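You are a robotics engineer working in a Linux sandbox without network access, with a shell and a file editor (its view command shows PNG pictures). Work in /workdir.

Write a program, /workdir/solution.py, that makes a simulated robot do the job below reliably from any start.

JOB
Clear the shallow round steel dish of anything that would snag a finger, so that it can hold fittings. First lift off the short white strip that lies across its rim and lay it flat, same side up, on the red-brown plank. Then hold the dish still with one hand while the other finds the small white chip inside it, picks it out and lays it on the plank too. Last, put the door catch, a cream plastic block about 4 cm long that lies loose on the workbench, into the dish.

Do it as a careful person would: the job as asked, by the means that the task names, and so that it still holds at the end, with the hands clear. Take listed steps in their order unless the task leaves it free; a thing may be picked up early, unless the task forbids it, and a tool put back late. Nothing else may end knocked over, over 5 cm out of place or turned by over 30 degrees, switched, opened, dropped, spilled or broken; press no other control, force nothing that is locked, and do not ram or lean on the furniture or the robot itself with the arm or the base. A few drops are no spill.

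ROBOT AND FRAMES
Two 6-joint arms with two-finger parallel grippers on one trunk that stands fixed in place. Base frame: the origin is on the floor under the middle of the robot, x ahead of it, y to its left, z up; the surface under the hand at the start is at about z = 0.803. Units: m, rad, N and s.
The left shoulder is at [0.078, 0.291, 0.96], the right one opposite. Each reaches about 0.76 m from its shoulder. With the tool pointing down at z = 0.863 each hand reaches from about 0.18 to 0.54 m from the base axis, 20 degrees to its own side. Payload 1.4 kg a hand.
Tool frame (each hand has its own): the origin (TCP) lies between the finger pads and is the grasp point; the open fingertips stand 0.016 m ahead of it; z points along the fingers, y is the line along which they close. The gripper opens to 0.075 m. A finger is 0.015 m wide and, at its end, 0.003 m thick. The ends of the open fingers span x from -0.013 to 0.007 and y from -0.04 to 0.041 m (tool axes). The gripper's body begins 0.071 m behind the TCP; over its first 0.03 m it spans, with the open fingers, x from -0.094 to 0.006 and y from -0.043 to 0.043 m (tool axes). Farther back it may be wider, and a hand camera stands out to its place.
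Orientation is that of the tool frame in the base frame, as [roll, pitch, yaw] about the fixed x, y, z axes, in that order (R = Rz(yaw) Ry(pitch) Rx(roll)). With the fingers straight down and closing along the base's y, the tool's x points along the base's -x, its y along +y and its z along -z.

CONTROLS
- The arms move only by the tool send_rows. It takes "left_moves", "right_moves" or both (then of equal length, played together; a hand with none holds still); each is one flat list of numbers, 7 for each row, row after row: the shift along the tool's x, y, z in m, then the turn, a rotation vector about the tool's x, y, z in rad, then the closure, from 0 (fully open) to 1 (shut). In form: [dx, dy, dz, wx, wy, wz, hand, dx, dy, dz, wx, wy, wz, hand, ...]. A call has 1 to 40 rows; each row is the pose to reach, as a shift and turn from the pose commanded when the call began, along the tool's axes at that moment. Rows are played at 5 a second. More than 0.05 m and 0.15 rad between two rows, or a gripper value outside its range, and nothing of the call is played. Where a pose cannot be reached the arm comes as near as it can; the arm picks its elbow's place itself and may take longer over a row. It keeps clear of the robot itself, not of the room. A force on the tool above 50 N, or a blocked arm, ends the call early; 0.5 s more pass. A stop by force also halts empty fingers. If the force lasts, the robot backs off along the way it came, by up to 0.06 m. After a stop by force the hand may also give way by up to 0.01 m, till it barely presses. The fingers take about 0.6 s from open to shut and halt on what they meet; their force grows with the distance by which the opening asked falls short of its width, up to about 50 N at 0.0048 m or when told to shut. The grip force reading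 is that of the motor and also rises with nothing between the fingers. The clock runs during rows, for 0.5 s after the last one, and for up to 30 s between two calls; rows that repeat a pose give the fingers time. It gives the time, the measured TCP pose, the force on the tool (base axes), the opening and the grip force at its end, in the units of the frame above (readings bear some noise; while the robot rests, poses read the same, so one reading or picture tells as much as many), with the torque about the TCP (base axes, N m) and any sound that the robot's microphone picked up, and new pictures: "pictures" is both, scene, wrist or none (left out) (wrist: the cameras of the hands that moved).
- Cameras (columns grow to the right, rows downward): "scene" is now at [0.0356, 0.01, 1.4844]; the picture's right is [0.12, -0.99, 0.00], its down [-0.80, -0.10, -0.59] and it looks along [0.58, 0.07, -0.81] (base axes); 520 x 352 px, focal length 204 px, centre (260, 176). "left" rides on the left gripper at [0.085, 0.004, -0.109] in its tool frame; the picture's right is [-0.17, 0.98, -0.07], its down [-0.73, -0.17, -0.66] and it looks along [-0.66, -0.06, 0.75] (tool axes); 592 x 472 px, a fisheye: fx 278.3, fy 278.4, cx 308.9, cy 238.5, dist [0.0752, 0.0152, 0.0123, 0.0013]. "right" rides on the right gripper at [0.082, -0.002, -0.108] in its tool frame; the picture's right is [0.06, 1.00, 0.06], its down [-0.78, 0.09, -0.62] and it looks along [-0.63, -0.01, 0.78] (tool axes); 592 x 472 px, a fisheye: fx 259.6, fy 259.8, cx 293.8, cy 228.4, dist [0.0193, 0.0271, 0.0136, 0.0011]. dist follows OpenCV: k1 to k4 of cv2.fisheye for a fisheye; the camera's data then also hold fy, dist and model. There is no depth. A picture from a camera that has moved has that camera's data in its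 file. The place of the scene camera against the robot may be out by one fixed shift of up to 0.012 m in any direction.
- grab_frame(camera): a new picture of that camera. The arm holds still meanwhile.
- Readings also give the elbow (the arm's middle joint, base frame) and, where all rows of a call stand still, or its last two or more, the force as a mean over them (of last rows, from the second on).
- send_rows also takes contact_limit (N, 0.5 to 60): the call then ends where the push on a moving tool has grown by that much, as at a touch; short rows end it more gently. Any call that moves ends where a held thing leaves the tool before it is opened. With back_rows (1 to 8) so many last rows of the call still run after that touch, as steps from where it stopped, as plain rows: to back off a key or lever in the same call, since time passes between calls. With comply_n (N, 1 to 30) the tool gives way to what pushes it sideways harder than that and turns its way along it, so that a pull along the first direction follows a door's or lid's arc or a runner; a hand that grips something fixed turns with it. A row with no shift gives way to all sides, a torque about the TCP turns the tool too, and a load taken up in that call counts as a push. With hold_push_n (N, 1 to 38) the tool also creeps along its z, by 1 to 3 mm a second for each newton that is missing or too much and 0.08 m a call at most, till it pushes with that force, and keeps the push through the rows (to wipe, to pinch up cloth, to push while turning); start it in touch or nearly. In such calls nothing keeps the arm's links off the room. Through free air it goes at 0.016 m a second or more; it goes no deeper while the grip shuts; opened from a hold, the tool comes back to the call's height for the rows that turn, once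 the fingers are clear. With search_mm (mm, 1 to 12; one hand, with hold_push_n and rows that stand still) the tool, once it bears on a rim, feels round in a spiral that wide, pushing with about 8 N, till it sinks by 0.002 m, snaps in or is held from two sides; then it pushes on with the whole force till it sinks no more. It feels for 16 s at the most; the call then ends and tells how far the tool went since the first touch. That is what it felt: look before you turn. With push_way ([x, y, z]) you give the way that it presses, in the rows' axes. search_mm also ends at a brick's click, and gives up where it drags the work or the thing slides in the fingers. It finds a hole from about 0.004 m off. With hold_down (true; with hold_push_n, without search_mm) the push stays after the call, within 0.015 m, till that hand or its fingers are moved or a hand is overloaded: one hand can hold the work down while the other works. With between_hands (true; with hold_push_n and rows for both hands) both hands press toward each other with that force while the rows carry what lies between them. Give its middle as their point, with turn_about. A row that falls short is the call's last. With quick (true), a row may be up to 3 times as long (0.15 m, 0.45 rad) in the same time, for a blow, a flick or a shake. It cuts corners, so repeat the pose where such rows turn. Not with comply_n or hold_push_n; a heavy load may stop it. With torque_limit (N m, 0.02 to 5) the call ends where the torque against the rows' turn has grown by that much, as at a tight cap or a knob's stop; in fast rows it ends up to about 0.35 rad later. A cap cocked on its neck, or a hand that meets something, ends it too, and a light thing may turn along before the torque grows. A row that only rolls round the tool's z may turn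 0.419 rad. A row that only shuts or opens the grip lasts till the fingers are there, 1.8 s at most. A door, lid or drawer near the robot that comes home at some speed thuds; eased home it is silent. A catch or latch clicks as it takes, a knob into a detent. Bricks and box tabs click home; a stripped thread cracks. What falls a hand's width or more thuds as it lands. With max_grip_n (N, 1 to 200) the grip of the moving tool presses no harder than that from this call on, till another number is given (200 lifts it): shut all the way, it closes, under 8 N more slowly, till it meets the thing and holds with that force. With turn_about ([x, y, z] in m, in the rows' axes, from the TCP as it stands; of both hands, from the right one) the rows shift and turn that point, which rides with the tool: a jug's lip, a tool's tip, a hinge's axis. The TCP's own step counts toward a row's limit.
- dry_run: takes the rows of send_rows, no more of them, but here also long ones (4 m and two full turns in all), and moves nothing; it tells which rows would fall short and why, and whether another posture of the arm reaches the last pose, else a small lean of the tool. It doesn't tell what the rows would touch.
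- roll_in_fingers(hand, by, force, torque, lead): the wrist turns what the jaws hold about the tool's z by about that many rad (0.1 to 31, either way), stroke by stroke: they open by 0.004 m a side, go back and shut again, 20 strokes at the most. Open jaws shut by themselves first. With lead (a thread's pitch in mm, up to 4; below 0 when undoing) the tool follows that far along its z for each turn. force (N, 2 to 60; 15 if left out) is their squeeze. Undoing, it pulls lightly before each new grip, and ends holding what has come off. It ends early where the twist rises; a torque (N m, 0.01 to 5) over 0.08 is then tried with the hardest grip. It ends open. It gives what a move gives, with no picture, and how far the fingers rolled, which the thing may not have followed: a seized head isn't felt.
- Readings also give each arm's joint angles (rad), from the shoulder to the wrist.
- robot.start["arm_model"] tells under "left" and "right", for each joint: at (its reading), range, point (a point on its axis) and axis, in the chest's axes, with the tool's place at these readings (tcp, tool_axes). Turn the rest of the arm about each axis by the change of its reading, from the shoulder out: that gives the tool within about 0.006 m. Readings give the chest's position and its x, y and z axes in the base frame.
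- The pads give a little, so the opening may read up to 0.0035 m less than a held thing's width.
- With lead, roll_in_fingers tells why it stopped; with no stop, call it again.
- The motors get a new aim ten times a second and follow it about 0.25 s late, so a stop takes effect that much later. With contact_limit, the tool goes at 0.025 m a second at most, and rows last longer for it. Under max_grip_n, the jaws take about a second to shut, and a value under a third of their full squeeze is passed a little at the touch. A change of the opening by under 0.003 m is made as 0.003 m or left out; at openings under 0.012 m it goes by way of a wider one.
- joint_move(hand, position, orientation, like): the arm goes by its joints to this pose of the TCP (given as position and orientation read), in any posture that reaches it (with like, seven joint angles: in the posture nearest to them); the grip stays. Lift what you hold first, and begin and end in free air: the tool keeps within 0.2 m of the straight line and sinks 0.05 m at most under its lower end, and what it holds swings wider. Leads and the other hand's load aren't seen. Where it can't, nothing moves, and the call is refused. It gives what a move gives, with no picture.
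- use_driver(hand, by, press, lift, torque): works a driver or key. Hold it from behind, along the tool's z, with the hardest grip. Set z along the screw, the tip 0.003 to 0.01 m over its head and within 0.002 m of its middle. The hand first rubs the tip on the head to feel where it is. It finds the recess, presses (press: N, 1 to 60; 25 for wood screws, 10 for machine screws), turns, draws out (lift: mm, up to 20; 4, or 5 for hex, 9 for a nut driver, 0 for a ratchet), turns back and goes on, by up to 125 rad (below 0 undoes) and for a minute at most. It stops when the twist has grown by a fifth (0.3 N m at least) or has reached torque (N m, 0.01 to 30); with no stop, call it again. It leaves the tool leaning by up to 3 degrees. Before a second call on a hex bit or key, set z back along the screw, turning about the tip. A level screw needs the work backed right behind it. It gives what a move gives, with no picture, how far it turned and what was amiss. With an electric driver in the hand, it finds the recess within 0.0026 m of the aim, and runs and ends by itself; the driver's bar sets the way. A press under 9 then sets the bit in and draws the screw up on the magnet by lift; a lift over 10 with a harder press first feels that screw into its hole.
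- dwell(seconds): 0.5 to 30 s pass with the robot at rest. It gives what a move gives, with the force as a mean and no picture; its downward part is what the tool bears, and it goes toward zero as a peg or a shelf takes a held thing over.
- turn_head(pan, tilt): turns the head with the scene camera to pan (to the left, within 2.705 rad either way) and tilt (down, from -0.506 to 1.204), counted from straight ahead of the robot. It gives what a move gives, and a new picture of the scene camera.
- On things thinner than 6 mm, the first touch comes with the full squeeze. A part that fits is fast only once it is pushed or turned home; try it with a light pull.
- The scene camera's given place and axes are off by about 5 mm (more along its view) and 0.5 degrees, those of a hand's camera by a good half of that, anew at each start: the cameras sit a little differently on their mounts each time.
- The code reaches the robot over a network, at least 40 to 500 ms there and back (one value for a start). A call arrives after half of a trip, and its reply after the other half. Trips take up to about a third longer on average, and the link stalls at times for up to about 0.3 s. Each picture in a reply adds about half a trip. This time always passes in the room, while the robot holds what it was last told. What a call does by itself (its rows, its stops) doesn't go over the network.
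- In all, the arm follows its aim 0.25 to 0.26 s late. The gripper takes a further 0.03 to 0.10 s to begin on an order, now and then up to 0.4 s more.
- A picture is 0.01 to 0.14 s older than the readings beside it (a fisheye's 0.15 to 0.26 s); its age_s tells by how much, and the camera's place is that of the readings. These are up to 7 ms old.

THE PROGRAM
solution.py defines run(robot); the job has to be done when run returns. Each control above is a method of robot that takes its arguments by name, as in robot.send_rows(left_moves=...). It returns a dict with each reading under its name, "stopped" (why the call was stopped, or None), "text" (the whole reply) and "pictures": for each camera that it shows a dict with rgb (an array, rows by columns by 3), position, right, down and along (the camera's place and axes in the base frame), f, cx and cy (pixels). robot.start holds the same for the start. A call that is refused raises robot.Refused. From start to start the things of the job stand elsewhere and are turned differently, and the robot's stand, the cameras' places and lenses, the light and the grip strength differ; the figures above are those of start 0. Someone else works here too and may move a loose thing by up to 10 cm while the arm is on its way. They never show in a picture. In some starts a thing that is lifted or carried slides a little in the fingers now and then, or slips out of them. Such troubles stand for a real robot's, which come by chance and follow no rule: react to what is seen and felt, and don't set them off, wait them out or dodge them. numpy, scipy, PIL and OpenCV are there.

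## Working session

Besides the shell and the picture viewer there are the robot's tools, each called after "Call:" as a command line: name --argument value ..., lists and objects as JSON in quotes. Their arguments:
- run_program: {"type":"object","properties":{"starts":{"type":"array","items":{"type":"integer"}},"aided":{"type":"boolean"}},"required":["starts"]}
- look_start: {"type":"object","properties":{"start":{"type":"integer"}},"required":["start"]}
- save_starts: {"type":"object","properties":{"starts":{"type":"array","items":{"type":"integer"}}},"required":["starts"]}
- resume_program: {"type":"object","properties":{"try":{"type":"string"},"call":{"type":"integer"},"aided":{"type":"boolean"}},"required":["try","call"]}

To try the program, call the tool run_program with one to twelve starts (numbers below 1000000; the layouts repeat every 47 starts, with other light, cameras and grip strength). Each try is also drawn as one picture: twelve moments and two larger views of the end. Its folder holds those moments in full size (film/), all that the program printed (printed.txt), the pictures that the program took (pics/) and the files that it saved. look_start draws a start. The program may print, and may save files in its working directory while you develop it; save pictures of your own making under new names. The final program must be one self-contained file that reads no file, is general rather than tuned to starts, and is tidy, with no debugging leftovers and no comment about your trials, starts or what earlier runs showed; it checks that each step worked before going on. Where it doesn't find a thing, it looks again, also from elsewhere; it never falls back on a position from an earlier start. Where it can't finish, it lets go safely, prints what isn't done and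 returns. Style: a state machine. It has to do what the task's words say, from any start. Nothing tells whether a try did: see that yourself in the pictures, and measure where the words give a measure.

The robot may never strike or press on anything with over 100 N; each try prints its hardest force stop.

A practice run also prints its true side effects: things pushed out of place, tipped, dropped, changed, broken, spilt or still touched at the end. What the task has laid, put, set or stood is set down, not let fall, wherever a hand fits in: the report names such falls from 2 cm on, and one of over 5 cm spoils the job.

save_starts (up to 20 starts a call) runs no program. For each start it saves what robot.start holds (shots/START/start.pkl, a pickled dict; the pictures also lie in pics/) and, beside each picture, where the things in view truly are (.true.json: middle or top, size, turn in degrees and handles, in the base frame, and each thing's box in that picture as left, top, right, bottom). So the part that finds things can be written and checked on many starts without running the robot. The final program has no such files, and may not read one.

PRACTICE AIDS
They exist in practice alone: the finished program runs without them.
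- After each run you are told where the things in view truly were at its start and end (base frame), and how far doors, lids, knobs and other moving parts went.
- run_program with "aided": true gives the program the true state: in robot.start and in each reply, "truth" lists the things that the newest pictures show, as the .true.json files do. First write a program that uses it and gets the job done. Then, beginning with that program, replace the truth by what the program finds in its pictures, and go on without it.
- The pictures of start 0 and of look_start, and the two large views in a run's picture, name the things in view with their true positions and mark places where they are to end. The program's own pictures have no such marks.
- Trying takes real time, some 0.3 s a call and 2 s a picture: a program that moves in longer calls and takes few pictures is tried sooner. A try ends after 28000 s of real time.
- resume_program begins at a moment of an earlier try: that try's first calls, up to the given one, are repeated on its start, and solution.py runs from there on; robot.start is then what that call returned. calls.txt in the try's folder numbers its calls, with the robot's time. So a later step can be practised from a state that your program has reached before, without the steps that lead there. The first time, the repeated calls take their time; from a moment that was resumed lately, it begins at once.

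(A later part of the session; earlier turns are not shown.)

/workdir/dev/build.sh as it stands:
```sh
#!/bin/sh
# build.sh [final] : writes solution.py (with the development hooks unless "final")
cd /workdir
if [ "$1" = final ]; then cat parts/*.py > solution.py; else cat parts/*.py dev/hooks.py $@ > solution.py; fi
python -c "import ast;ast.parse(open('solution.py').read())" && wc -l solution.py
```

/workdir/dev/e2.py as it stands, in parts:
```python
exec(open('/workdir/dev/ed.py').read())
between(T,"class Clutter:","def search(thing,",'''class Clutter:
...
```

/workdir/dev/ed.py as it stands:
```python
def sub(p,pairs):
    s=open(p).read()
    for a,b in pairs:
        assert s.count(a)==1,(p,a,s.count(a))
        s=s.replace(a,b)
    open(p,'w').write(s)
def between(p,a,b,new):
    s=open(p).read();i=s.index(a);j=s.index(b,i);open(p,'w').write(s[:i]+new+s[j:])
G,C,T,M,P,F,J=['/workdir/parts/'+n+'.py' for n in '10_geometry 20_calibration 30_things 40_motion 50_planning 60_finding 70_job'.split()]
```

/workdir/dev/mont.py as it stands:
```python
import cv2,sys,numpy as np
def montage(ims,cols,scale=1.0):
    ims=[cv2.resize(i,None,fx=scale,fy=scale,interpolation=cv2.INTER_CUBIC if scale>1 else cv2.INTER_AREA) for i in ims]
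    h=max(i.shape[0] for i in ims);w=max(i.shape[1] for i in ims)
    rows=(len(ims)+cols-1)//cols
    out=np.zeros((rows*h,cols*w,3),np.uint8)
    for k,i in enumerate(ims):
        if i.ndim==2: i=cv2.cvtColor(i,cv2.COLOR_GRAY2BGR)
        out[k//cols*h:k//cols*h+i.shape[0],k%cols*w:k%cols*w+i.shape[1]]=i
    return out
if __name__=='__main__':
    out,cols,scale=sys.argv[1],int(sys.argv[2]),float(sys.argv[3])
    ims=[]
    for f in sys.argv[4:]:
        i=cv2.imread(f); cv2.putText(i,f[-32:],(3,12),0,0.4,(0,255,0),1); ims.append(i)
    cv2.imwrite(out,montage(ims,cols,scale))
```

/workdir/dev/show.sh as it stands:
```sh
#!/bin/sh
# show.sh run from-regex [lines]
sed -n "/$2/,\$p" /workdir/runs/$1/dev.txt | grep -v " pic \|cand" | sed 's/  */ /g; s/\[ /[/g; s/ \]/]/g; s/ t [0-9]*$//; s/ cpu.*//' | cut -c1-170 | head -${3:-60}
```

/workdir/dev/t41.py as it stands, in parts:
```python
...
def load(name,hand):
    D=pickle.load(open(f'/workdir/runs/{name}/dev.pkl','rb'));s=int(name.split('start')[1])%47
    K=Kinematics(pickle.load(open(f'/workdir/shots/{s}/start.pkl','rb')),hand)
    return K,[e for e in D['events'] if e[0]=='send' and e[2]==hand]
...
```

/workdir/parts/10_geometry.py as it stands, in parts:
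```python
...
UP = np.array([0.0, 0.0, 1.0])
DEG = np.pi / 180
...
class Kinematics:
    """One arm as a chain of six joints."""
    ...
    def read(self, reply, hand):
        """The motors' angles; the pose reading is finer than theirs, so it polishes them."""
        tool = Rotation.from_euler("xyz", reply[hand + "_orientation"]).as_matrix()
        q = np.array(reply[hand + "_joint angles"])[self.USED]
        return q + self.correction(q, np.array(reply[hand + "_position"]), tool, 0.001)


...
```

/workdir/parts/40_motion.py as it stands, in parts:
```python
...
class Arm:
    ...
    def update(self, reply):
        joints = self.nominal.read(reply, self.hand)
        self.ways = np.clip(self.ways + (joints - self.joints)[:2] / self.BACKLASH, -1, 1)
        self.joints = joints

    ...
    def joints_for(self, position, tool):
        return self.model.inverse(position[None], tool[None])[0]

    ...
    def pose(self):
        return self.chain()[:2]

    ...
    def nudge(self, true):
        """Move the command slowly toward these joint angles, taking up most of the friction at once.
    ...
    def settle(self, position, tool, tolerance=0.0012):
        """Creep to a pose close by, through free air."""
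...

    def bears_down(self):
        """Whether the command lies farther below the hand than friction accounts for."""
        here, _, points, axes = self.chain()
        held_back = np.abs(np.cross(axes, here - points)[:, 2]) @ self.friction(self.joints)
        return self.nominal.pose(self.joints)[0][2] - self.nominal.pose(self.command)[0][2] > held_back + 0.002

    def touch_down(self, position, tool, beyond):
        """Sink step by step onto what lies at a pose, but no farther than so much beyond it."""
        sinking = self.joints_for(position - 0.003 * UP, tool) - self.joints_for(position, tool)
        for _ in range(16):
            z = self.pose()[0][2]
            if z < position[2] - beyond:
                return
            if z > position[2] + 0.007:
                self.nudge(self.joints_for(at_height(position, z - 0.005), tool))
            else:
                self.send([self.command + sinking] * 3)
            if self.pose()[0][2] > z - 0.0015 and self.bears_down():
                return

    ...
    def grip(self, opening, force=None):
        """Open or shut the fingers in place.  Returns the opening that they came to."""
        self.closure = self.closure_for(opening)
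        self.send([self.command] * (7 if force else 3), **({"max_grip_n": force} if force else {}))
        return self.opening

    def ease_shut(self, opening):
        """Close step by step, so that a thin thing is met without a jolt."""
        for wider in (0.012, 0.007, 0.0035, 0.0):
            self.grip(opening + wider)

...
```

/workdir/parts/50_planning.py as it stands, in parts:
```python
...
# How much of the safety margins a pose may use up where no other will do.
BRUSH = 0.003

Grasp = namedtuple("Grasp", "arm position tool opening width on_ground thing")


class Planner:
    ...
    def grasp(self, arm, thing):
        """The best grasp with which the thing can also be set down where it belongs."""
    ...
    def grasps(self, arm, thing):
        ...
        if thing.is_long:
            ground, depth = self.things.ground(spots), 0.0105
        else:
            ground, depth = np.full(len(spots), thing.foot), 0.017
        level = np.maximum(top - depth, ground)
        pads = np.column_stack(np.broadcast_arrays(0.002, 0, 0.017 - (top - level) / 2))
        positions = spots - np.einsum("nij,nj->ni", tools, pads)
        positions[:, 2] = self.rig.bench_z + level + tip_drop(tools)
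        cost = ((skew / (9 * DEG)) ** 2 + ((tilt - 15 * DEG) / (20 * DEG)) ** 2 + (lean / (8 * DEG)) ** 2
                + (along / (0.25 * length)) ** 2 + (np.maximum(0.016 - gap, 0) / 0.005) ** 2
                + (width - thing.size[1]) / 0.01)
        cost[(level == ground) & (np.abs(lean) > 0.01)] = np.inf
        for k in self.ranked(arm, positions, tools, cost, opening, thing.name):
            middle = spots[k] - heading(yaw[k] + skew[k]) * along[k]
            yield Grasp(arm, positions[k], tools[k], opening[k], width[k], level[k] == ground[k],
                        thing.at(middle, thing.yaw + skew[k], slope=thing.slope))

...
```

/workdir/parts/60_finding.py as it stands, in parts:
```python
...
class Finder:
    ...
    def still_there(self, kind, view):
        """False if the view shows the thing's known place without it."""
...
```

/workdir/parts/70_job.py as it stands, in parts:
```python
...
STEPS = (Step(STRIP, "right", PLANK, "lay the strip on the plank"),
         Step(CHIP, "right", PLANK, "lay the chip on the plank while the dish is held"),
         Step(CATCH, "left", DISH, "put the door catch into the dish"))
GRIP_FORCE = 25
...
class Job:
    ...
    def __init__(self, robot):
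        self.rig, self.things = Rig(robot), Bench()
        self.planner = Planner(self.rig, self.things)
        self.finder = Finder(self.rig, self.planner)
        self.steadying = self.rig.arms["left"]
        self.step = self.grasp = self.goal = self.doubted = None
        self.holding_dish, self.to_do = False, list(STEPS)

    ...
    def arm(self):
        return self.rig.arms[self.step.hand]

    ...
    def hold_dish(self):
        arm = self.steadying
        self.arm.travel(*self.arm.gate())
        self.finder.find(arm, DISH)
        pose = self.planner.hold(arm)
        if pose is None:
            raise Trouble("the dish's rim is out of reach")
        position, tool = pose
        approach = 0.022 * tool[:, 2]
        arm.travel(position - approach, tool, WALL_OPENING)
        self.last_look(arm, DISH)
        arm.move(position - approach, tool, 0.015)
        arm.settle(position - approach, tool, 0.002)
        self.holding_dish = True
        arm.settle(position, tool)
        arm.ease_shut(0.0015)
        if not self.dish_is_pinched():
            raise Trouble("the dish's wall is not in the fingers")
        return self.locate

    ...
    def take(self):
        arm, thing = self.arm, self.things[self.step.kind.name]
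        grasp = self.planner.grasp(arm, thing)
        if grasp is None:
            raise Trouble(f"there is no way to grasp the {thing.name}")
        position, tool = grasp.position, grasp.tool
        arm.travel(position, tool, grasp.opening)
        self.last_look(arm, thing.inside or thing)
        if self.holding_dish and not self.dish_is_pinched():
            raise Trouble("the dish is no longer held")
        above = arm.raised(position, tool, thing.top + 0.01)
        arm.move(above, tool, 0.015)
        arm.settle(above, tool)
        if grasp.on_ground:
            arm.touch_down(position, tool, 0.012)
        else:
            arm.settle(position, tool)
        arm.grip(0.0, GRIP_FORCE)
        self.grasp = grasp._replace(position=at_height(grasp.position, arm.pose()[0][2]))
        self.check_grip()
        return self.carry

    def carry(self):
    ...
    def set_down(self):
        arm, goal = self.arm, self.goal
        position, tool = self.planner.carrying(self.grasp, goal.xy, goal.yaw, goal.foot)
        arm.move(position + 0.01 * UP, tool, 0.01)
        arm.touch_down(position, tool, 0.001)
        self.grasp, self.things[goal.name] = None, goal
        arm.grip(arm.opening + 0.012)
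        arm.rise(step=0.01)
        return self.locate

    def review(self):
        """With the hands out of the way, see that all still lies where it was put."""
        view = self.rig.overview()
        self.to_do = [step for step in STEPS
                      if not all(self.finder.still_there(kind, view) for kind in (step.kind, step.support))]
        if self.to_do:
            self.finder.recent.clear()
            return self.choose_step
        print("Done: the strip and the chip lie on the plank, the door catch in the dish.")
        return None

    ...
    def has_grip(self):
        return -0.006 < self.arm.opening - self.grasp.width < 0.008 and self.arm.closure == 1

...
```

```bash
cd /workdir && python - <<'E'
exec(open('/workdir/dev/lib.py').read())
np.set_printoptions(precision=1)
for name,ks in (('013_start14',(42,44,83,85,91,130,140)),('013_start7',(137,)),('012_start11',(44,)),('011_start4',(145,)),('012_start17',(123,))):
    D=pickle.load(open(f'/workdir/runs/{name}/dev.pkl','rb'));s=int(name.split('start')[1]);st=pickle.load(open(f'/workdir/shots/{s}/start.pkl','rb'))
    files=sorted(glob.glob(f'/workdir/runs/{name}/pics/*.png'),key=lambda f:int(os.path.basename(f).split('_')[0]))[-len(D['views']):]
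    E={e[1]:e for e in D['events'] if e[0]=='send'}
    for d,f in zip(D['views'],files):
        k=d['number']
        if k in ks:
            j=json.load(open(f[:-4]+'.json'));e=E[k-1];K=Kinematics(st,d['name']);P=np.array([K.pose(c)[0] for c in e[5]])
            t=[D['calls'][i][2].get('time_s') for i in (k-3,k-2,k-1)]
            print(name,k,'age',j.get('age_s'),'rows',len(P),'expected %.1f'%(len(P)/5+.5),'times',t,'left of path',[((P[-i]-P[-1])*1000).round(1).tolist() for i in (5,6,7)])
print(j); print(D['calls'][k-1][2]['text'][:600])
E
```

```text
013_start14 42 age 0.166 rows 10 expected 2.5 times [None, 119.3, None] left of path [[0.5, -1.6, 0.3], [1.9, -6.0, 1.0], [4.4, -14.1, 2.4]]
013_start14 44 age 0.182 rows 34 expected 7.3 times [None, 128.4, None] left of path [[0.2, 0.2, 0.1], [0.5, 0.7, 0.6], [-0.1, 1.2, 1.4]]
013_start14 83 age 0.154 rows 10 expected 2.5 times [None, 225.9, None] left of path [[0.6, -1.5, 0.2], [2.3, -5.7, 0.9], [5.4, -13.5, 2.2]]
013_start14 85 age 0.157 rows 22 expected 4.9 times [None, 232.2, None] left of path [[-0.9, -0.5, 0.2], [-3.3, -1.9, 0.9], [-7.1, -5.4, 2.4]]
013_start14 91 age 0.166 rows 22 expected 4.9 times [None, 248.3, None] left of path [[-0.9, -0.5, 0.2], [-3.2, -2.0, 1.0], [-7.1, -5.5, 2.5]]
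013_start14 130 age 0.252 rows 15 expected 3.5 times [None, 349.2, None] left of path [[0.2, 0.6, 0.4], [0.7, 2.5, 1.4], [1.6, 5.8, 3.4]]
013_start14 140 age 0.249 rows 16 expected 3.7 times [370.5, 374.6, None] left of path [[0.1, 0.6, -0.2], [0.1, 2.2, -0.7], [-4.3, 7.1, -0.8]]
013_start7 137 age 0.25 rows 29 expected 6.3 times [None, 317.1, None] left of path [[-0.3, -0.1, 0.1], [-1.3, -0.5, 0.4], [-3.2, -1.2, 1.0]]
012_start11 44 age 0.21 rows 32 expected 6.9 times [None, 124.3, None] left of path [[0.2, 0.1, 1.6], [0.1, 0.1, 4.8], [-0.9, -0.4, 8.6]]
011_start4 145 age 0.216 rows 24 expected 5.3 times [400.1, 405.9, None] left of path [[0.3, 1.0, -0.0], [-0.1, 4.9, -0.0], [-1.1, 12.0, 0.0]]
012_start17 123 age 0.217 rows 14 expected 3.3 times [None, 290.1, None] left of path [[0.2, 0.1, 0.0], [0.6, 0.5, 0.1], [1.5, 1.1, 0.2]]
{'position': [0.48, -0.0983, 0.9988], 'right': [-0.7316, -0.68, 0.0476], 'down': [-0.5091, 0.5916, 0.6251], 'along': [-0.4533, 0.4331, -0.7791], 'f': 299.4, 'cx': 292.2, 'cy': 246.2, 'fy': 299.6, 'dist': [0.0168, 0.0281, 0.012, 0.0011], 'model': 'fisheye', 'age_s': 0.217}
taken
```

```bash
cd /workdir
sed -n '/#13[0-9] touch/,/#15[0-9] grip/p' runs/011_start4/dev.txt | sed 's/  */ /g; s/\[ /[/g; s/ \]/]/g; s/ F \[.*//' | cut -c1-150 | head -40; echo; dev/show.sh 012_start11 "== take strip" 26; grep "FOUND" runs/012_start11/dev.txt | head -3
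```

```text
== take strip call 42
 #43 move r to [485.6 28.6] h 59.8 ang [91.8 24. 0.] err [1.8 -2.7 1.4] [-0.1 0. -0.6] F [-0.3, -0.8, 0.3] w 39.9
 still strip False before 0.21 1.00 after 0.93 1.00 shift [6.1 -1.4]
!! TROUBLE take Trouble('the strip is no longer where it was')
== recover strip call 44
== locate strip call 44
 #45 move r to [456.2 44.6] h 102.0 ang [119.7 -0. -15.] err [0.7 -0.3 -2.3] [-0.1 0.3 0.1] F [5.1, 5.6, 1.2] w 75.0
 #47 move r to [424. 101.9] h 104.8 ang [99.6 -0. -30.] err [-1.3 -0.9 -1.3] [-0.1 0.4 -0.2] F [-2.3, -5.8, -1.2] w 75.0
 FOUND dish xy [485.3 43.8] yaw -0.0 size [134.2 134.2 37.2] foot 0.0 slope 0.00 ERR [-8.7 -0.2] yaw -2.0
 FOUND strip xy [486. 44.2] yaw 91.7 size [178.9 20.3 6.] foot 37.2 slope 0.00 ERR [-8. 0.2] yaw -0.3
== take strip call 48
 #49 move r to [486.5 28.3] h 59.8 ang [91.7 24. 0.] err [-0.1 -0.5 -2.1] [-0.3 -0.1 0.2] F [-5.5, -3.7, -2.0] w 39.9
 still strip True before 0.93 1.00 after 0.93 1.00 shift [2.9 -0.5]
 #51 move r to [486.5 28.3] h 53.0 ang [91.7 24. 0.] err [-1. -0.7 0.1] [-0.3 0.3 -0.3] F [-4.9, -1.9, -1.9] w 39.9
 #55 settle r to [486.5 28.3] h 53.0 ang [91.7 24. 0.] err [0.6 0.5 1.6] [0.1 -0.1 0.] F [6.5, 4.3, 0.1] w 39.9
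 #61 settle r to [486.5 28.3] h 33.5 ang [91.7 24. 0.] err [-0.1 -0.3 0.3] [-0. -0.2 0.1] F [-5.5, -3.9, 0.0] w 39.9
 TRUTH strip [0.491, 0.045, 0.83] 92.0 tilt 0 [0.826, 0.833] 
 #62 grip r [0.0, 25.0] w 19.6 gf 21.1 F [-5.5, -4.1, 0.2] at [487.2 27.6 840.4]
== carry strip call 62
 TRUTH strip [0.491, 0.044, 0.849] 92.0 tilt 0 [0.846, 0.852] 
 #63 move r to [487.2 27.6] h 51.8 ang [91.7 24. 0.] err [0.8 -0.3 0.3] [0.1 -0.2 -0.1] F [1.9, 2.3, -1.0] w 19.6
 #63 settle r to [487.2 27.6] h 51.8 ang [91.7 24. 0.] err [0.8 -0.3 0.3] [0.1 -0.2 -0.1] F [1.9, 2.3, -1.0] w 19.6
 TRUTH strip [0.465, -0.245, 0.845] 63.0 tilt 0 [0.842, 0.848] 
 #64 move r to [449.6 -262.6] h 51.8 ang [62.3 24. 0.] err [-1.5 0.8 -1.6] [0. 0.1 0.4] F [4.9, 0.1, -0.6] w 19.6
 still plank True before 0.69 0.85 after 0.85 0.85 shift [4.5 -2.1]
== set_down strip call 65
   FOUND dish xy [484.8  44.4] yaw -0.0 size [134.4 134.4  37.2] foot 0.0 slope 0.00  ERR [-9.2  0.4] yaw -2.0
   FOUND strip xy [485.1  44.4] yaw 91.8 size [178.8  20.5   6. ] foot 37.2 slope 0.00  ERR [-8.9  0.4] yaw -0.2
   FOUND dish xy [485.3  43.8] yaw -0.0 size [134.2 134.2  37.2] foot 0.0 slope 0.00  ERR [-8.7 -0.2] yaw -2.0
```

```bash
cd /workdir && dev/show.sh 011_start4 "== locate door" 40 | sed 's/ F \[.*//'; grep -n "pic left" runs/011_start4/dev.txt | tail -8 | cut -c1-120
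```

```text
== locate door catch call 122
 #123 move r to [330. -290.] h 173.4 ang [-0. 15. 0.] err [-0.2 0.2 0.5] [0.2 -0. 0.]
 #124 move r to [170. -500.] h 183.6 ang [-55. 10. 0.] err [0.1 0.5 0.3] [0. -0.2 0.1]
 #125 move l to [517.4 68.5] h 116.1 ang [64.9 -0. -15.] err [-0.2 0.6 -1.8] [0.2 0.1 -0.3]
 #127 move l to [495.7 9.7] h 106.2 ang [45. 10. -15.] err [0.4 0.4 -0.3] [0.2 -0.1 0.1]
 FOUND dish xy [501.7 -6.4] yaw -0.0 size [139.1 139.1 38.5] foot 0.0 slope 0.00 ERR [-10.3 -2.4] yaw -7.0
 #129 move l to [330. 290.] h 173.3 ang [-0. 15. 0.] err [0.2 -0.7 0.2] [-0. 0.1 0.]
 #130 move l to [170. 500.] h 183.6 ang [55. 10. 0.] err [0. -0.8 -0.2] [0.1 -0.3 -0.3]
 #132 move l to [330. 290.] h 173.3 ang [-0. 15. 0.] err [-0.6 0.9 -0.5] [0.2 0.3 0.2]
 #133 move l to [419.1 304.9] h 100.0 ang [30.7 -0. -15.] err [-0.8 0.1 -0.5] [0.4 -0. -0.2]
 #135 move l to [386. 256.3] h 88.8 ang [30.8 -0. 0.] err [-1.1 0.3 -0.1] [0. 0.1 0.2]
 FOUND door catch xy [364.2 251.5] yaw -6.5 size [39.1 18.7 22.] foot 0.0 slope 0.00 ERR [-9.8 -1.5] yaw -0.5
== take door catch call 136
 #137 move l to [364. 251.5] h 59.8 ang [-6.5 15. 0.] err [-0.5 0.3 -0.1] [0.1 -0. -0.1]
 still door catch True before 1.00 1.00 after 1.00 1.00 shift [0.5 -0.2]
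 #139 move l to [364. 251.5] h 31.8 ang [-6.5 15. 0.] err [-0.8 -0.2 -0.] [0. 0.1 -0.1]
 #139 settle l to [364. 251.5] h 31.8 ang [-6.5 15. 0.] err [-0.8 -0.2 -0.] [0. 0.1 -0.1]
 #141 settle l to [364. 251.5] h 4.7 ang [-6.5 15. 0.] err [-0.4 0.8 -0.3] [0. 0.3 0.2]
 #142 grip l [0.0, 25.0] w 18.2 gf 23.5
== carry door catch call 142
 TRUTH catch [0.373, 0.254, 0.859] 84.0 tilt 0 [0.847, 0.87] 
 #143 move l to [363.7 252.8] h 56.0 ang [-6.2 15. 0.] err [-1.1 0.8 -1.4] [-0.1 0.3 0.2]
 #143 settle l to [363.7 252.8] h 56.0 ang [-6.2 15. 0.] err [-1.1 0.8 -1.4] [-0.1 0.3 0.2]
 TRUTH catch [0.499, 0.0, 0.858] 60.0 tilt 0 [0.846, 0.869] 
 #144 move l to [498. -2.8] h 56.0 ang [-30. 15. 0.] err [-0.1 2. -2.7] [0.3 -0. 0.3]
 still dish True before 0.35 0.83 after 1.00 0.83 shift [8.9 2.6]
== set_down door catch call 145
 TRUTH catch [0.501, -0.003, 0.821] 60.0 tilt 0 [0.809, 0.832] 
 #146 move l to [498. -2.8] h 18.0 ang [-30. 15. 0.] err [-1.8 -0.2 -1.6] [0.1 0.1 0.]
 TRUTH catch [0.503, -0.003, 0.818] 60.0 tilt 0 [0.807, 0.83] 
 TRUTH catch [0.501, -0.001, 0.813] 60.0 tilt 1 [0.802, 0.825] 
 TRUTH catch [0.501, -0.002, 0.813] 60.0 tilt 0 [0.802, 0.825] 
 #149 touch l to [498. -2.8] h 8.0 ang [-30. 15. 0.] err [-2.2 0.4 -0.4] [0.2 0.5 -0.3]
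 #150 grip l [0.0302] w 30.3 gf 0.0
 #151 move l to [497.1 -2.8] h 59.8 ang [-30.2 14.8 -0.] err [0.1 1.9 1.6] [-0.2 -0.3 -0.1]
== locate door catch call 151
 #152 move l to [506.2 19.] h 105.0 ang [44.9 -0. -15.] err [-1.3 0.8 -1.9] [0.2 0.3 -0.]
 #154 move l to [525.7 75.7] h 110.3 ang [44.9 0. -30.] err [-1.1 -0. -1.7] [0.3 0.2 0.]
 FOUND dish xy [501.9 -6.] yaw -0.0 size [139.2 139.2 38.5] foot 0.0 slope 0.00 ERR [-10.1 -2.] yaw -7.0
 FOUND door catch xy [491.4 -3.5] yaw 149.8 size [39.4 18. 22.] foot 4.0 slope 0.00 ERR [-9.6 -1.5] yaw -0.2
207:   #126 pic left ties 278 bench 798.4 play [-0.01, -0.06, -0.01, 0.01, 0.02, -0.07]
210:   #128 pic left ties 217 bench 798.4 play [-0.03, -0.03, -0.0, -0.02, 0.04, -0.04]
219:   #134 pic left ties 236 bench 798.2 play [-0.02, -0.0, 0.01, 0.11, 0.01, -0.03]
222:   #136 pic left ties 267 bench 798.2 play [0.02, -0.0, 0.0, -0.02, -0.04, 0.0]
227:   #138 pic left ties 205 bench 798.5 play [0.05, 0.06, 0.01, 0.05, 0.01, 0.06]
239:   #145 pic left ties 0 bench 798.5 play [0.0, 0.0, 0.0, 0.0, 0.0, 0.0]
252:   #153 pic left ties 238 bench 798.4 play [0.05, 0.04, 0.01, 0.21, -0.08, 0.06]
255:   #155 pic left ties 265 bench 798.5 play [-0.04, 0.07, 0.0, -0.01, 0.0, 0.02]
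```

```bash
cd /workdir; dev/build.sh
```

```text
1808 solution.py
```

Call:
run_program --starts '[22,69,7,54,61,67]' --aided true

```text
start 22: the program ran to its end; ended at 618 s after 251 calls; force stops 0; side effects: none; picture: runs/016_start22/film.png
truly, at the start (base frame, m): short trim strip middle [0.636, 0.02, 0.829], turned 84.0 degrees; hardwood plank middle [0.529, -0.194, 0.8], turned -11.0 degrees; steel parts dish middle [0.636, 0.02, 0.809], turned 84.0 degrees; plastic chip middle [0.634, -0.003, 0.796], turned 84.0 degrees; door catch middle [0.5, 0.224, 0.802], turned -17.0 degrees
truly, at the end (base frame, m): short trim strip middle [0.436, -0.175, 0.811], turned -8.0 degrees; hardwood plank middle [0.532, -0.193, 0.8], turned -12.0 degrees; steel parts dish middle [0.642, 0.019, 0.809], turned 86.0 degrees; plastic chip middle [0.624, -0.216, 0.809], turned 95.0 degrees; door catch middle [0.634, 0.028, 0.806], turned -110.0 degrees; screw tub middle [0.527, -0.587, 0.834], turned 67.0 degrees
take: the chip is not in the fingers
take: the chip is not in the fingers
take: the chip is not in the fingers
take: the chip is not in the fingers
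Done: the strip and the chip lie on the plank, the door catch in the dish.

start 69: the program ran to its end; ended at 681 s after 258 calls; force stops 0; side effects: none; picture: runs/016_start69/film.png
truly, at the start (base frame, m): short trim strip middle [0.636, 0.02, 0.829], turned 84.0 degrees; hardwood plank middle [0.529, -0.194, 0.8], turned -11.0 degrees; steel parts dish middle [0.636, 0.02, 0.809], turned 84.0 degrees; plastic chip middle [0.634, -0.003, 0.796], turned 84.0 degrees; door catch middle [0.5, 0.224, 0.802], turned -17.0 degrees
truly, at the end (base frame, m): short trim strip middle [0.5, -0.191, 0.811], turned -12.0 degrees; hardwood plank middle [0.53, -0.193, 0.8], turned -11.0 degrees; steel parts dish middle [0.639, 0.022, 0.809], turned 86.0 degrees; plastic chip middle [0.627, -0.221, 0.809], turned 84.0 degrees; door catch middle [0.63, 0.029, 0.806], turned -111.0 degrees; screw tub middle [0.527, -0.587, 0.834], turned 67.0 degrees
take: the door catch is no longer where it was
Not done: put the door catch into the dish

start 7: the program ran to its end; ended at 361 s after 157 calls; force stops 0; side effects: none; picture: runs/016_start7/film.png
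truly, at the start (base frame, m): short trim strip middle [0.619, 0.057, 0.833], turned 93.0 degrees; hardwood plank middle [0.533, -0.237, 0.804], turned -142.0 degrees; steel parts dish middle [0.619, 0.057, 0.813], turned 93.0 degrees; plastic chip middle [0.62, 0.034, 0.801], turned 93.0 degrees; door catch middle [0.476, 0.211, 0.807], turned 113.0 degrees
truly, at the end (base frame, m): short trim strip middle [0.512, -0.256, 0.815], turned 44.0 degrees; hardwood plank middle [0.533, -0.236, 0.804], turned -142.0 degrees; steel parts dish middle [0.621, 0.058, 0.813], turned 90.0 degrees; plastic chip middle [0.607, -0.173, 0.814], turned 102.0 degrees; door catch middle [0.608, 0.067, 0.811], turned 70.0 degrees
Done: the strip and the chip lie on the plank, the door catch in the dish.

start 54: the program ran to its end; ended at 389 s after 165 calls; force stops 0; side effects: none; picture: runs/016_start54/film.png
truly, at the start (base frame, m): short trim strip middle [0.619, 0.057, 0.833], turned 93.0 degrees; hardwood plank middle [0.533, -0.237, 0.804], turned -142.0 degrees; steel parts dish middle [0.619, 0.057, 0.813], turned 93.0 degrees; plastic chip middle [0.62, 0.034, 0.801], turned 93.0 degrees; door catch middle [0.476, 0.211, 0.807], turned 113.0 degrees
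truly, at the end (base frame, m): short trim strip middle [0.514, -0.256, 0.815], turned 38.0 degrees; hardwood plank middle [0.534, -0.236, 0.804], turned -142.0 degrees; steel parts dish middle [0.616, 0.058, 0.813], turned 91.0 degrees; plastic chip middle [0.624, -0.166, 0.814], turned 117.0 degrees; door catch middle [0.605, 0.062, 0.811], turned 70.0 degrees
Done: the strip and the chip lie on the plank, the door catch in the dish.

start 61: the program ran to its end; ended at 421 s after 156 calls; force stops 0; side effects: none; picture: runs/016_start61/film.png
truly, at the start (base frame, m): short trim strip middle [0.627, 0.058, 0.84], turned 95.0 degrees; hardwood plank middle [0.562, -0.204, 0.811], turned 34.0 degrees; steel parts dish middle [0.627, 0.058, 0.82], turned 95.0 degrees; plastic chip middle [0.629, 0.035, 0.807], turned 95.0 degrees; door catch middle [0.496, 0.171, 0.813], turned -65.0 degrees; screw tub middle [0.683, -0.553, 0.844], turned 56.0 degrees
truly, at the end (base frame, m): short trim strip middle [0.56, -0.204, 0.822], turned 38.0 degrees; hardwood plank middle [0.564, -0.201, 0.811], turned 33.0 degrees; steel parts dish middle [0.624, 0.054, 0.82], turned 94.0 degrees; plastic chip middle [0.671, -0.13, 0.821], turned 79.0 degrees; door catch middle [0.618, 0.055, 0.817], turned -111.0 degrees
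take: the dish is no longer where it was
Done: the strip and the chip lie on the plank, the door catch in the dish.

start 67: the program ran to its end; ended at 364 s after 156 calls; force stops 0; side effects: none; picture: runs/016_start67/film.png
truly, at the start (base frame, m): short trim strip middle [0.633, 0.036, 0.843], turned 93.0 degrees; hardwood plank middle [0.554, -0.221, 0.813], turned 147.0 degrees; steel parts dish middle [0.633, 0.036, 0.822], turned 93.0 degrees; door catch middle [0.515, 0.175, 0.815], turned 157.0 degrees; screw tub middle [0.624, -0.6, 0.846], turned 70.0 degrees
truly, at the end (base frame, m): short trim strip middle [0.531, -0.211, 0.825], turned -35.0 degrees; hardwood plank middle [0.554, -0.222, 0.813], turned 147.0 degrees; steel parts dish middle [0.638, 0.035, 0.822], turned 92.0 degrees; plastic chip middle [0.645, -0.287, 0.823], turned 89.0 degrees; door catch middle [0.627, 0.042, 0.819], turned 69.0 degrees
Done: the strip and the chip lie on the plank, the door catch in the dish.
```

```bash
cd /workdir && python dev/sum.py 016; grep -H " touch " runs/016*/dev.txt | sed 's/runs.016_//; s/.dev.txt.//; s/  */ /g; s/\[ /[/g; s/ \]/]/g; s/ w .*//; s/ touch//'
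```

```text
016_start7 take-strip[6 1 0] t0 w19.4 fall1 hold[0 2 0] t1 take-chip[0 4 0] t0 w17.3 fall1 take-catch[0 0 0] t0 w19.7 fall0 LOW catch:0.45/0.44/1.00
016_start22 take-strip[5 0 0] t0 w20.0 fall13 hold[3 1 0] t1 take-chip[-1 -7 -1] t0 w0.0 take-chip[0 -1 0] t0 w0.0 take-chip[1 0 0] t0 w0.0 take-chip[1 1 0] t0 w0.0 take-chip[5 5 0] t1 w15.9 fall0 take-catch[1 0 0] t1 w19.2 fall0 LOW strip:0.20/0.18/1.00
016_start54 take-strip[8 0 0] t0 w19.2 fall8 hold[-3 1 0] t0 take-chip[1 1 0] t1 w17.8 fall0 take-catch[0 -1 0] t0 w19.6 fall1 LOW catch:0.34/0.57/1.00
016_start61 take-strip[2 2 0] t1 w20.9 fall8 hold[-2 -1 1] t2 take-chip[-1 0 -1] t2 w take-chip[3 1 0] t1 w15.7 fall0 take-catch[-1 0 0] t0 w18.6 fall0 LOW strip:0.26/0.82/0.85 dish:0.17/0.46/0.85 dish:0.28/0.47/0.85
016_start67 take-strip[6 -1 1] t0 w20.9 fall14 hold[-2 1 1] t1 take-chip[1 3 -1] t0 w18.4 fall0 take-catch[1 -1 0] t0 w20.0 fall1 LOW plank:0.00/0.00/0.00 plank:0.00/0.00/0.00
016_start69 take-strip[4 1 0] t0 w19.4 fall13 hold[3 2 1] t2 take-chip[0 0 0] t1 w16.3 fall1 take-catch[-15 73  0] t0 w take-catch[1 0 0] t0 w19.2 fall1 LOW catch:0.01/0.11/1.00 catch:0.25/0.49/1.00 catch:0.25/0.51/1.00 catch:0.25/0.54/1.00 catch:0.25/0.56/1.00 catch:0.25/0.48/1.00 catch:0.25/0.42/1.00 catch:0.26/0.48/1.00 catch:0.25/0.54/1.00
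start22 #58 r to [476.8 -184.2] h 20.3 ang [-11. 51. -12.] err [2.2 2. -0.3] [0.2 -0.5 0.1] F [-0.5, -0.4, 3.6]
start22 #97 r to [642.7 -3.3] h 3.9 ang [10.4 45. 0.] err [2.3 1.2 0.6] [0.3 -0.7 -0.1] F [-2.8, -0.3, 2.5]
start22 #122 r to [633.3 -8.3] h 4.0 ang [2.4 45. 0.] err [4.8 2.6 5.3] [0.7 -1.3 0.1] F [0.9, 1.0, 1.7]
start22 #143 r to [633.3 -8.7] h 4.0 ang [2.4 45. 0.] err [4.2 3.1 5.7] [1. -1.3 -0.] F [1.1, 0.6, 2.1]
start22 #162 r to [633.4 -9.] h 4.0 ang [2.8 45. 0.] err [2. 1.4 7.6] [0.3 -0.5 -0.1] F [0.9, 0.1, 1.7]
start22 #187 r to [633.8 -7.6] h 4.1 ang [2.3 45. 0.] err [3.3 2.1 4.7] [0.5 -0.9 0.1] F [0.1, -0.6, 1.7]
start22 #196 r to [623.8 -217.8] h 18.4 ang [4. 45. 0.] err [1.3 0.1 -1.1] [0. -0. 0.2] F [0.7, 0.5, 2.1]
start22 #233 l to [638.6 28.8] h 8.1 ang [-20. 39. 0.] err [1.5 0.2 -1.6] [-0. -0.2 0.1] F [2.9, -1.9, 1.8]
start54 #60 r to [486.6 -280.7] h 20.3 ang [38. 51. -12.] err [4.1 -0.4 -1.1] [-0.3 -1.3 0.3] F [-0.5, -0.3, 4.2]
start54 #104 r to [618.6 29.7] h 3.8 ang [8. 45. 0.] err [0.4 0.5 -1.4] [0.2 -0.3 -0.1] F [-2.1, -0.6, 1.2]
start54 #113 r to [625.3 -172.4] h 17.6 ang [23. 45. 0.] err [1.5 -0.2 -1.6] [0. -0.2 -0.1] F [0.9, 0.2, 1.9]
start54 #152 l to [612.5 61.3] h 8.3 ang [-20. 30. 0.] err [-1.4 -2. 1.] [0. 0.5 -0.1] F [7.5, -3.4, 3.9]
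start61 #60 r to [507.6 -232.2] h 20.3 ang [33.8 51. -12.] err [4.4 -0. 0.3] [0.3 -1.1 -0.1] F [-0.6, 0.7, 3.0]
start61 #102 r to [613.7 35.6] h 4.0 ang [2.6 45. 0.] err [1.6 0.5 0.2] [0.1 -0.6 -0.] F [1.6, 0.1, 3.0]
start61 #112 r to [655.9 -129.2] h 18.5 ang [-11.2 45. 0.] err [4.4 1. -0.7] [0.4 -1. -0.4] F [-0.5, 0.2, 2.6]
start61 #147 l to [610.7 60.1] h 7.9 ang [-20. 30. 0.] err [-0.2 -2.1 -1.6] [-0. 0.2 -0.4] F [7.8, -2.9, 2.9]
start67 #61 r to [487.8 -185.9] h 20.4 ang [-33.4 51. -12.] err [0. -0.6 1.2] [-0.4 -0.2 -0.3] F [-3.0, -2.7, 3.3]
start67 #102 r to [623.6 10.9] h 3.9 ang [3.2 45. 0.] err [5.7 2.6 0.1] [0.8 -1.8 0.1] F [-5.1, -3.5, 2.0]
start67 #111 r to [639.2 -290.6] h 17.6 ang [-3.4 45. 0.] err [2.4 0.3 1.4] [-0. -0.6 0.1] F [-2.4, 0.2, 2.6]
start67 #147 l to [615.4 44.2] h 9.7 ang [-20. 33. 0.] err [4.8 -2.7 -0.6] [-0.3 -1. -0.] F [6.3, -2.3, 2.5]
start69 #60 r to [477.2 -181.9] h 20.3 ang [-11.9 51. -12.] err [0.8 0.8 -1.3] [0.1 -0.3 0.1] F [-0.2, -1.4, 2.9]
start69 #103 r to [641. 0.8] h 4.0 ang [7.5 45. 0.] err [2.3 1.4 3.8] [0.4 -0.7 -0.2] F [-1.3, -1.1, 1.1]
start69 #112 r to [638.7 -219.6] h 21.4 ang [3.1 45. 0.] err [0.5 -0.7 -4.7] [-0.1 0.3 -0.1] F [0.0, 0.8, 1.7]
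start69 #161 l to [638.9 33.2] h 12.2 ang [-20. 39. 0.] err [-1.6 0.6 -1.] [0. 0.4 -0.1] F [-0.9, 1.0, 1.5]
start7 #59 r to [490. -280.6] h 20.3 ang [38.2 51. -12.] err [4.3 -0.5 -0.8] [-0.1 -1.4 0.] F [-0.8, -0.7, 4.4]
start7 #100 r to [619. 31.] h 3.9 ang [6.4 45. 0.] err [6. 3.4 -2.2] [1.2 -2.2 0.1] F [-0.1, 0.7, 2.3]
start7 #109 r to [617.2 -176.7] h 17.6 ang [8.2 45. -0.] err [1. 0.4 -1.1] [0. -0.2 -0.] F [-0.1, 0.6, 2.0]
start7 #148 l to [613.9 65.2] h 8.1 ang [-20. 30. 0.] err [1.3 -0.8 -1.4] [-0. -0.2 -0.1] F [4.5, -1.6, 2.6]
```

```bash
cd /workdir && cat > dev/t45.py <<'E'
# per run: what the hold does to dish and chip heights; hand z through the pinch
import glob,sys,re,numpy as np
np.set_printoptions(precision=0,suppress=True)
for f in sorted(g for a in sys.argv[1:] for g in glob.glob('/workdir/runs/%s*/dev.txt'%a)):
    T={};st='';out=[];zs=[]
    for l in open(f):
        w=l.split()
        if not w: continue
        if w[0]=='TRUTH': T[w[1]]=(np.array(eval(l[l.index('['):l.index(']')+1]))*1000,int(w[w.index('tilt')+1]))
        if st=='hold_dish' and w[1:2]==['grip'] and ' at [' in l: zs.append(np.array(l[l.rindex('[')+1:l.rindex(']')].split(),float));gw=w[w.index('w')+1]
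        if w[0]=='==':
            if st=='hold_dish': d=(T['dish'][0]-mark['dish'][0],T['dish'][1]);m0=mark;hz=zs;zs=[]
            if w[1]=='take' and w[2]=='chip' and not out and 'chip' in m0: out=[1];print(f[14:].split('/')[0],'dish',*d,'chip dz',(T['chip'][0]-m0['chip'][0])[2],'hand',hz[-1]-hz[0] if hz else '',gw)
            st=w[1];mark=dict(T)
E
python dev/t45.py 012 013 016; dev/show.sh 016_start22 "== take chip" 16| sed 's/ F \[[^]]*\]//'
```

```text
012_start11 dish [-1.  1.  0.] 0 chip dz 1.0 hand [ 0. -0.  0.] 2.7
012_start12 dish [3. 2. 1.] 1 chip dz 1.0 hand [ 1. -1.  1.] 2.9
012_start15 dish [1. 0. 1.] 1 chip dz 0.0 hand [ 0. -0.  0.] 2.7
012_start16 dish [6. 0. 1.] 1 chip dz 1.0 hand [ 2. -1.  0.] 2.7
012_start17 dish [ 2. -2.  1.] 1 chip dz 1.0 hand [ 1. -0.  1.] 2.7
012_start2 dish [0. 1. 1.] 1 chip dz 1.0 hand [ 1. -1.  1.] 2.4
012_start5 dish [3. 0. 2.] 2 chip dz 2.0 hand [ 0. -0.  0.] 1.9
012_start6 dish [ 2. -2.  0.] 1 chip dz 0.0 hand [ 1. -1. -0.] 2.7
013_start14 dish [-1. -1.  0.] 1 chip dz 1.0 hand [ 0. -0.  0.] 3.1
013_start18 dish [4. 0. 1.] 1 chip dz 0.0 hand [ 0. -1.  1.] 2.7
013_start19 dish [ 0. -1.  0.] 1 chip dz 1.0 hand [ 1. -0. -0.] 2.6
013_start20 dish [-3. -1.  1.] 1 chip dz 1.0 hand [-0. -0.  0.] 2.7
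013_start21 dish [0. 1. 0.] 0 chip dz 0.0 hand [ 0. -0. -0.] 3.2
013_start22 dish [2. 1. 1.] 2 chip dz 3.0 hand [ 0. -0. -2.] 3.3
013_start23 dish [-1.  0.  0.] 1 chip dz 0.0 hand [ 1. -3.  1.] 2.3
013_start24 dish [2. 0. 0.] 0 chip dz 1.0 hand [-0.  0. -0.] 2.8
013_start25 dish [-2.  0.  1.] 1 chip dz 1.0 hand [-0. -0.  0.] 3.1
013_start26 dish [1. 0. 0.] 0 chip dz 0.0 hand [ 3. -1. -0.] 3.4
013_start27 dish [2. 0. 1.] 2 chip dz 2.0 hand [ 0. -1.  1.] 2.9
013_start7 dish [-2.  2.  0.] 0 chip dz 0.0 hand [-1.  0. -0.] 2.6
016_start22 dish [3. 1. 0.] 1 chip dz 1.0 hand [ 1. -0. -0.] 3.3
016_start54 dish [-3.  1.  0.] 0 chip dz 0.0 hand [-0.  0.  1.] 2.2
016_start61 dish [-2. -1.  1.] 2 chip dz 2.0 hand [-0. -1. -1.] 2.9
016_start67 dish [-2.  1.  1.] 1 chip dz 1.0 hand [-1.  0. -1.] 2.9
016_start69 dish [3. 2. 1.] 2 chip dz 2.0 hand [ 0. -1. -1.] 2.9
016_start7 dish [0. 2. 0.] 1 chip dz 0.0 hand [ 2. -1.  0.] 2.6
== take chip call 86
 #87 move r to [642.7 -3.3] h 59.9 ang [10.4 45. 0.] err [-1.6 -1. -2.7] [-0.1 -0.1 -0.] w 26.6
 still dish True before 0.52 0.83 after 0.75 0.77 shift [-4.2 3.7]
 #89 move r to [642.7 -3.3] h 16.9 ang [10.4 45. 0.] err [-1.1 -0.3 -2.7] [-0.1 0.2 0.2] w 26.6
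 #91 settle r to [642.7 -3.3] h 16.9 ang [10.4 45. 0.] err [-0. 0.2 -0.] [-0.1 -0. -0.3] w 26.6
 TRUTH chip [0.636, -0.002, 0.796] 84.0 tilt 0 [0.795, 0.798] 
 TRUTH chip [0.636, -0.002, 0.797] 84.0 tilt 0 [0.795, 0.798] 
 TRUTH dish [0.64, 0.021, 0.809] 85.0 tilt 0 [0.791, 0.826] 
 TRUTH chip [0.637, -0.001, 0.796] 85.0 tilt 0 [0.795, 0.798] 
 TRUTH dish [0.64, 0.022, 0.809] 85.0 tilt 0 [0.791, 0.826] 
 #97 touch r to [642.7 -3.3] h 3.9 ang [10.4 45. 0.] err [2.3 1.2 0.6] [0.3 -0.7 -0.1] w 26.6
 TRUTH dish [0.641, 0.022, 0.809] 85.0 tilt 0 [0.791, 0.826] 
 TRUTH chip [0.635, -0.009, 0.796] 77.0 tilt 0 [0.795, 0.798] 
 #98 grip r [0.0, 25.0] w 0.0 gf 18.7 at [647.7 -1.6 810.]
!! TROUBLE take Trouble('the chip is not in the fingers')
== recover chip call 98
```

```bash
cd /workdir && python - <<'E'
exec(open('dev/ed.py').read())
sub(M,[("position - 0.003 * UP, tool) - self","position - 0.002 * UP, tool) - self"),("for _ in range(16):","for _ in range(20):"),("> z - 0.0015 and","> z - 0.001 and")])
sub(P,[('''        cost = ((skew / (9 * DEG)) ** 2 + ((tilt - 15 * DEG) / (20 * DEG)) ** 2 + (lean / (8 * DEG)) ** 2
                + (along / (0.25 * length)) ** 2 + (np.maximum(0.016 - gap, 0) / 0.005) ** 2
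                + (width - thing.size[1]) / 0.01)
        cost[(level == ground) & (np.abs(lean) > 0.01)] = np.inf
''','''        off_middle = (along + SKID * np.tan(tilt) * (level == ground)) / length
        cost = ((skew / (9 * DEG)) ** 2 + ((tilt - 15 * DEG) / (20 * DEG)) ** 2 + (lean / (8 * DEG)) ** 2
                + (off_middle / 0.2) ** 2 + (np.maximum(0.016 - gap, 0) / 0.005) ** 2
                + (width - thing.size[1]) / 0.01)
        cost[(level == ground) & ((np.abs(lean) > 0.01) | (off_middle > 0.36))] = np.inf
'''),('''BRUSH = 0.003
''','''BRUSH = 0.003
# How far fingertips that are tilted by 45 degrees slide ahead as they bear down.
SKID = 0.0035
''')])
sub(J,[('''        if grasp.on_ground:
            arm.touch_down(position, tool, 0.012)
        else:
            arm.settle(position, tool)
        arm.grip(0.0, GRIP_FORCE)
''','''        if grasp.on_ground:
            arm.touch_down(position, tool, 0.012)
            if arm.pose()[0][2] > position[2] + 0.002:
                arm.grip(grasp.width + 0.003)
                arm.touch_down(position, tool, 0.002)
        else:
            arm.settle(position, tool)
        arm.grip(grasp.width - 0.009, GRIP_FORCE)
'''),('''0.008 and self.arm.closure == 1''','0.008'),
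('''        arm.ease_shut(0.0015)
''','''        arm.ease_shut(0.0015)
        arm.ease_up()
'''),
('''        self.to_do = [step for step in STEPS
                      if not all(self.finder.still_there(kind, view) for kind in (step.kind, step.support))]
        if self.to_do:
''','''        self.to_do = [step for step in STEPS if step not in self.reviewed
                      and not all(self.finder.still_there(kind, view) for kind in (step.kind, step.support))]
        self.reviewed.update(self.to_do)
        if self.to_do:
'''),('''self.holding_dish, self.to_do = False, list(STEPS)''','''self.holding_dish, self.to_do, self.reviewed = False, list(STEPS), set()'''),
('''"""With the hands out of the way, see that all still lies where it was put."""''','''"""With the hands out of the way, see that all still lies where it was put; in doubt, look closely."""'''),
('''        self.grasp, self.things[goal.name] = None, goal
''','''        self.grasp, self.things[goal.name], self.reviewed = None, goal, set()
''')])
sub(M,[('''    def bears_down(self):''','''    def ease_up(self):
        """Take the arm's weight off what the hand holds."""
        position, tool = self.pose()
        self.nudge(self.joints_for(position + 0.0012 * UP, tool))

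    def bears_down(self):''')])
E
dev/build.sh
```

```text
1821 solution.py
```

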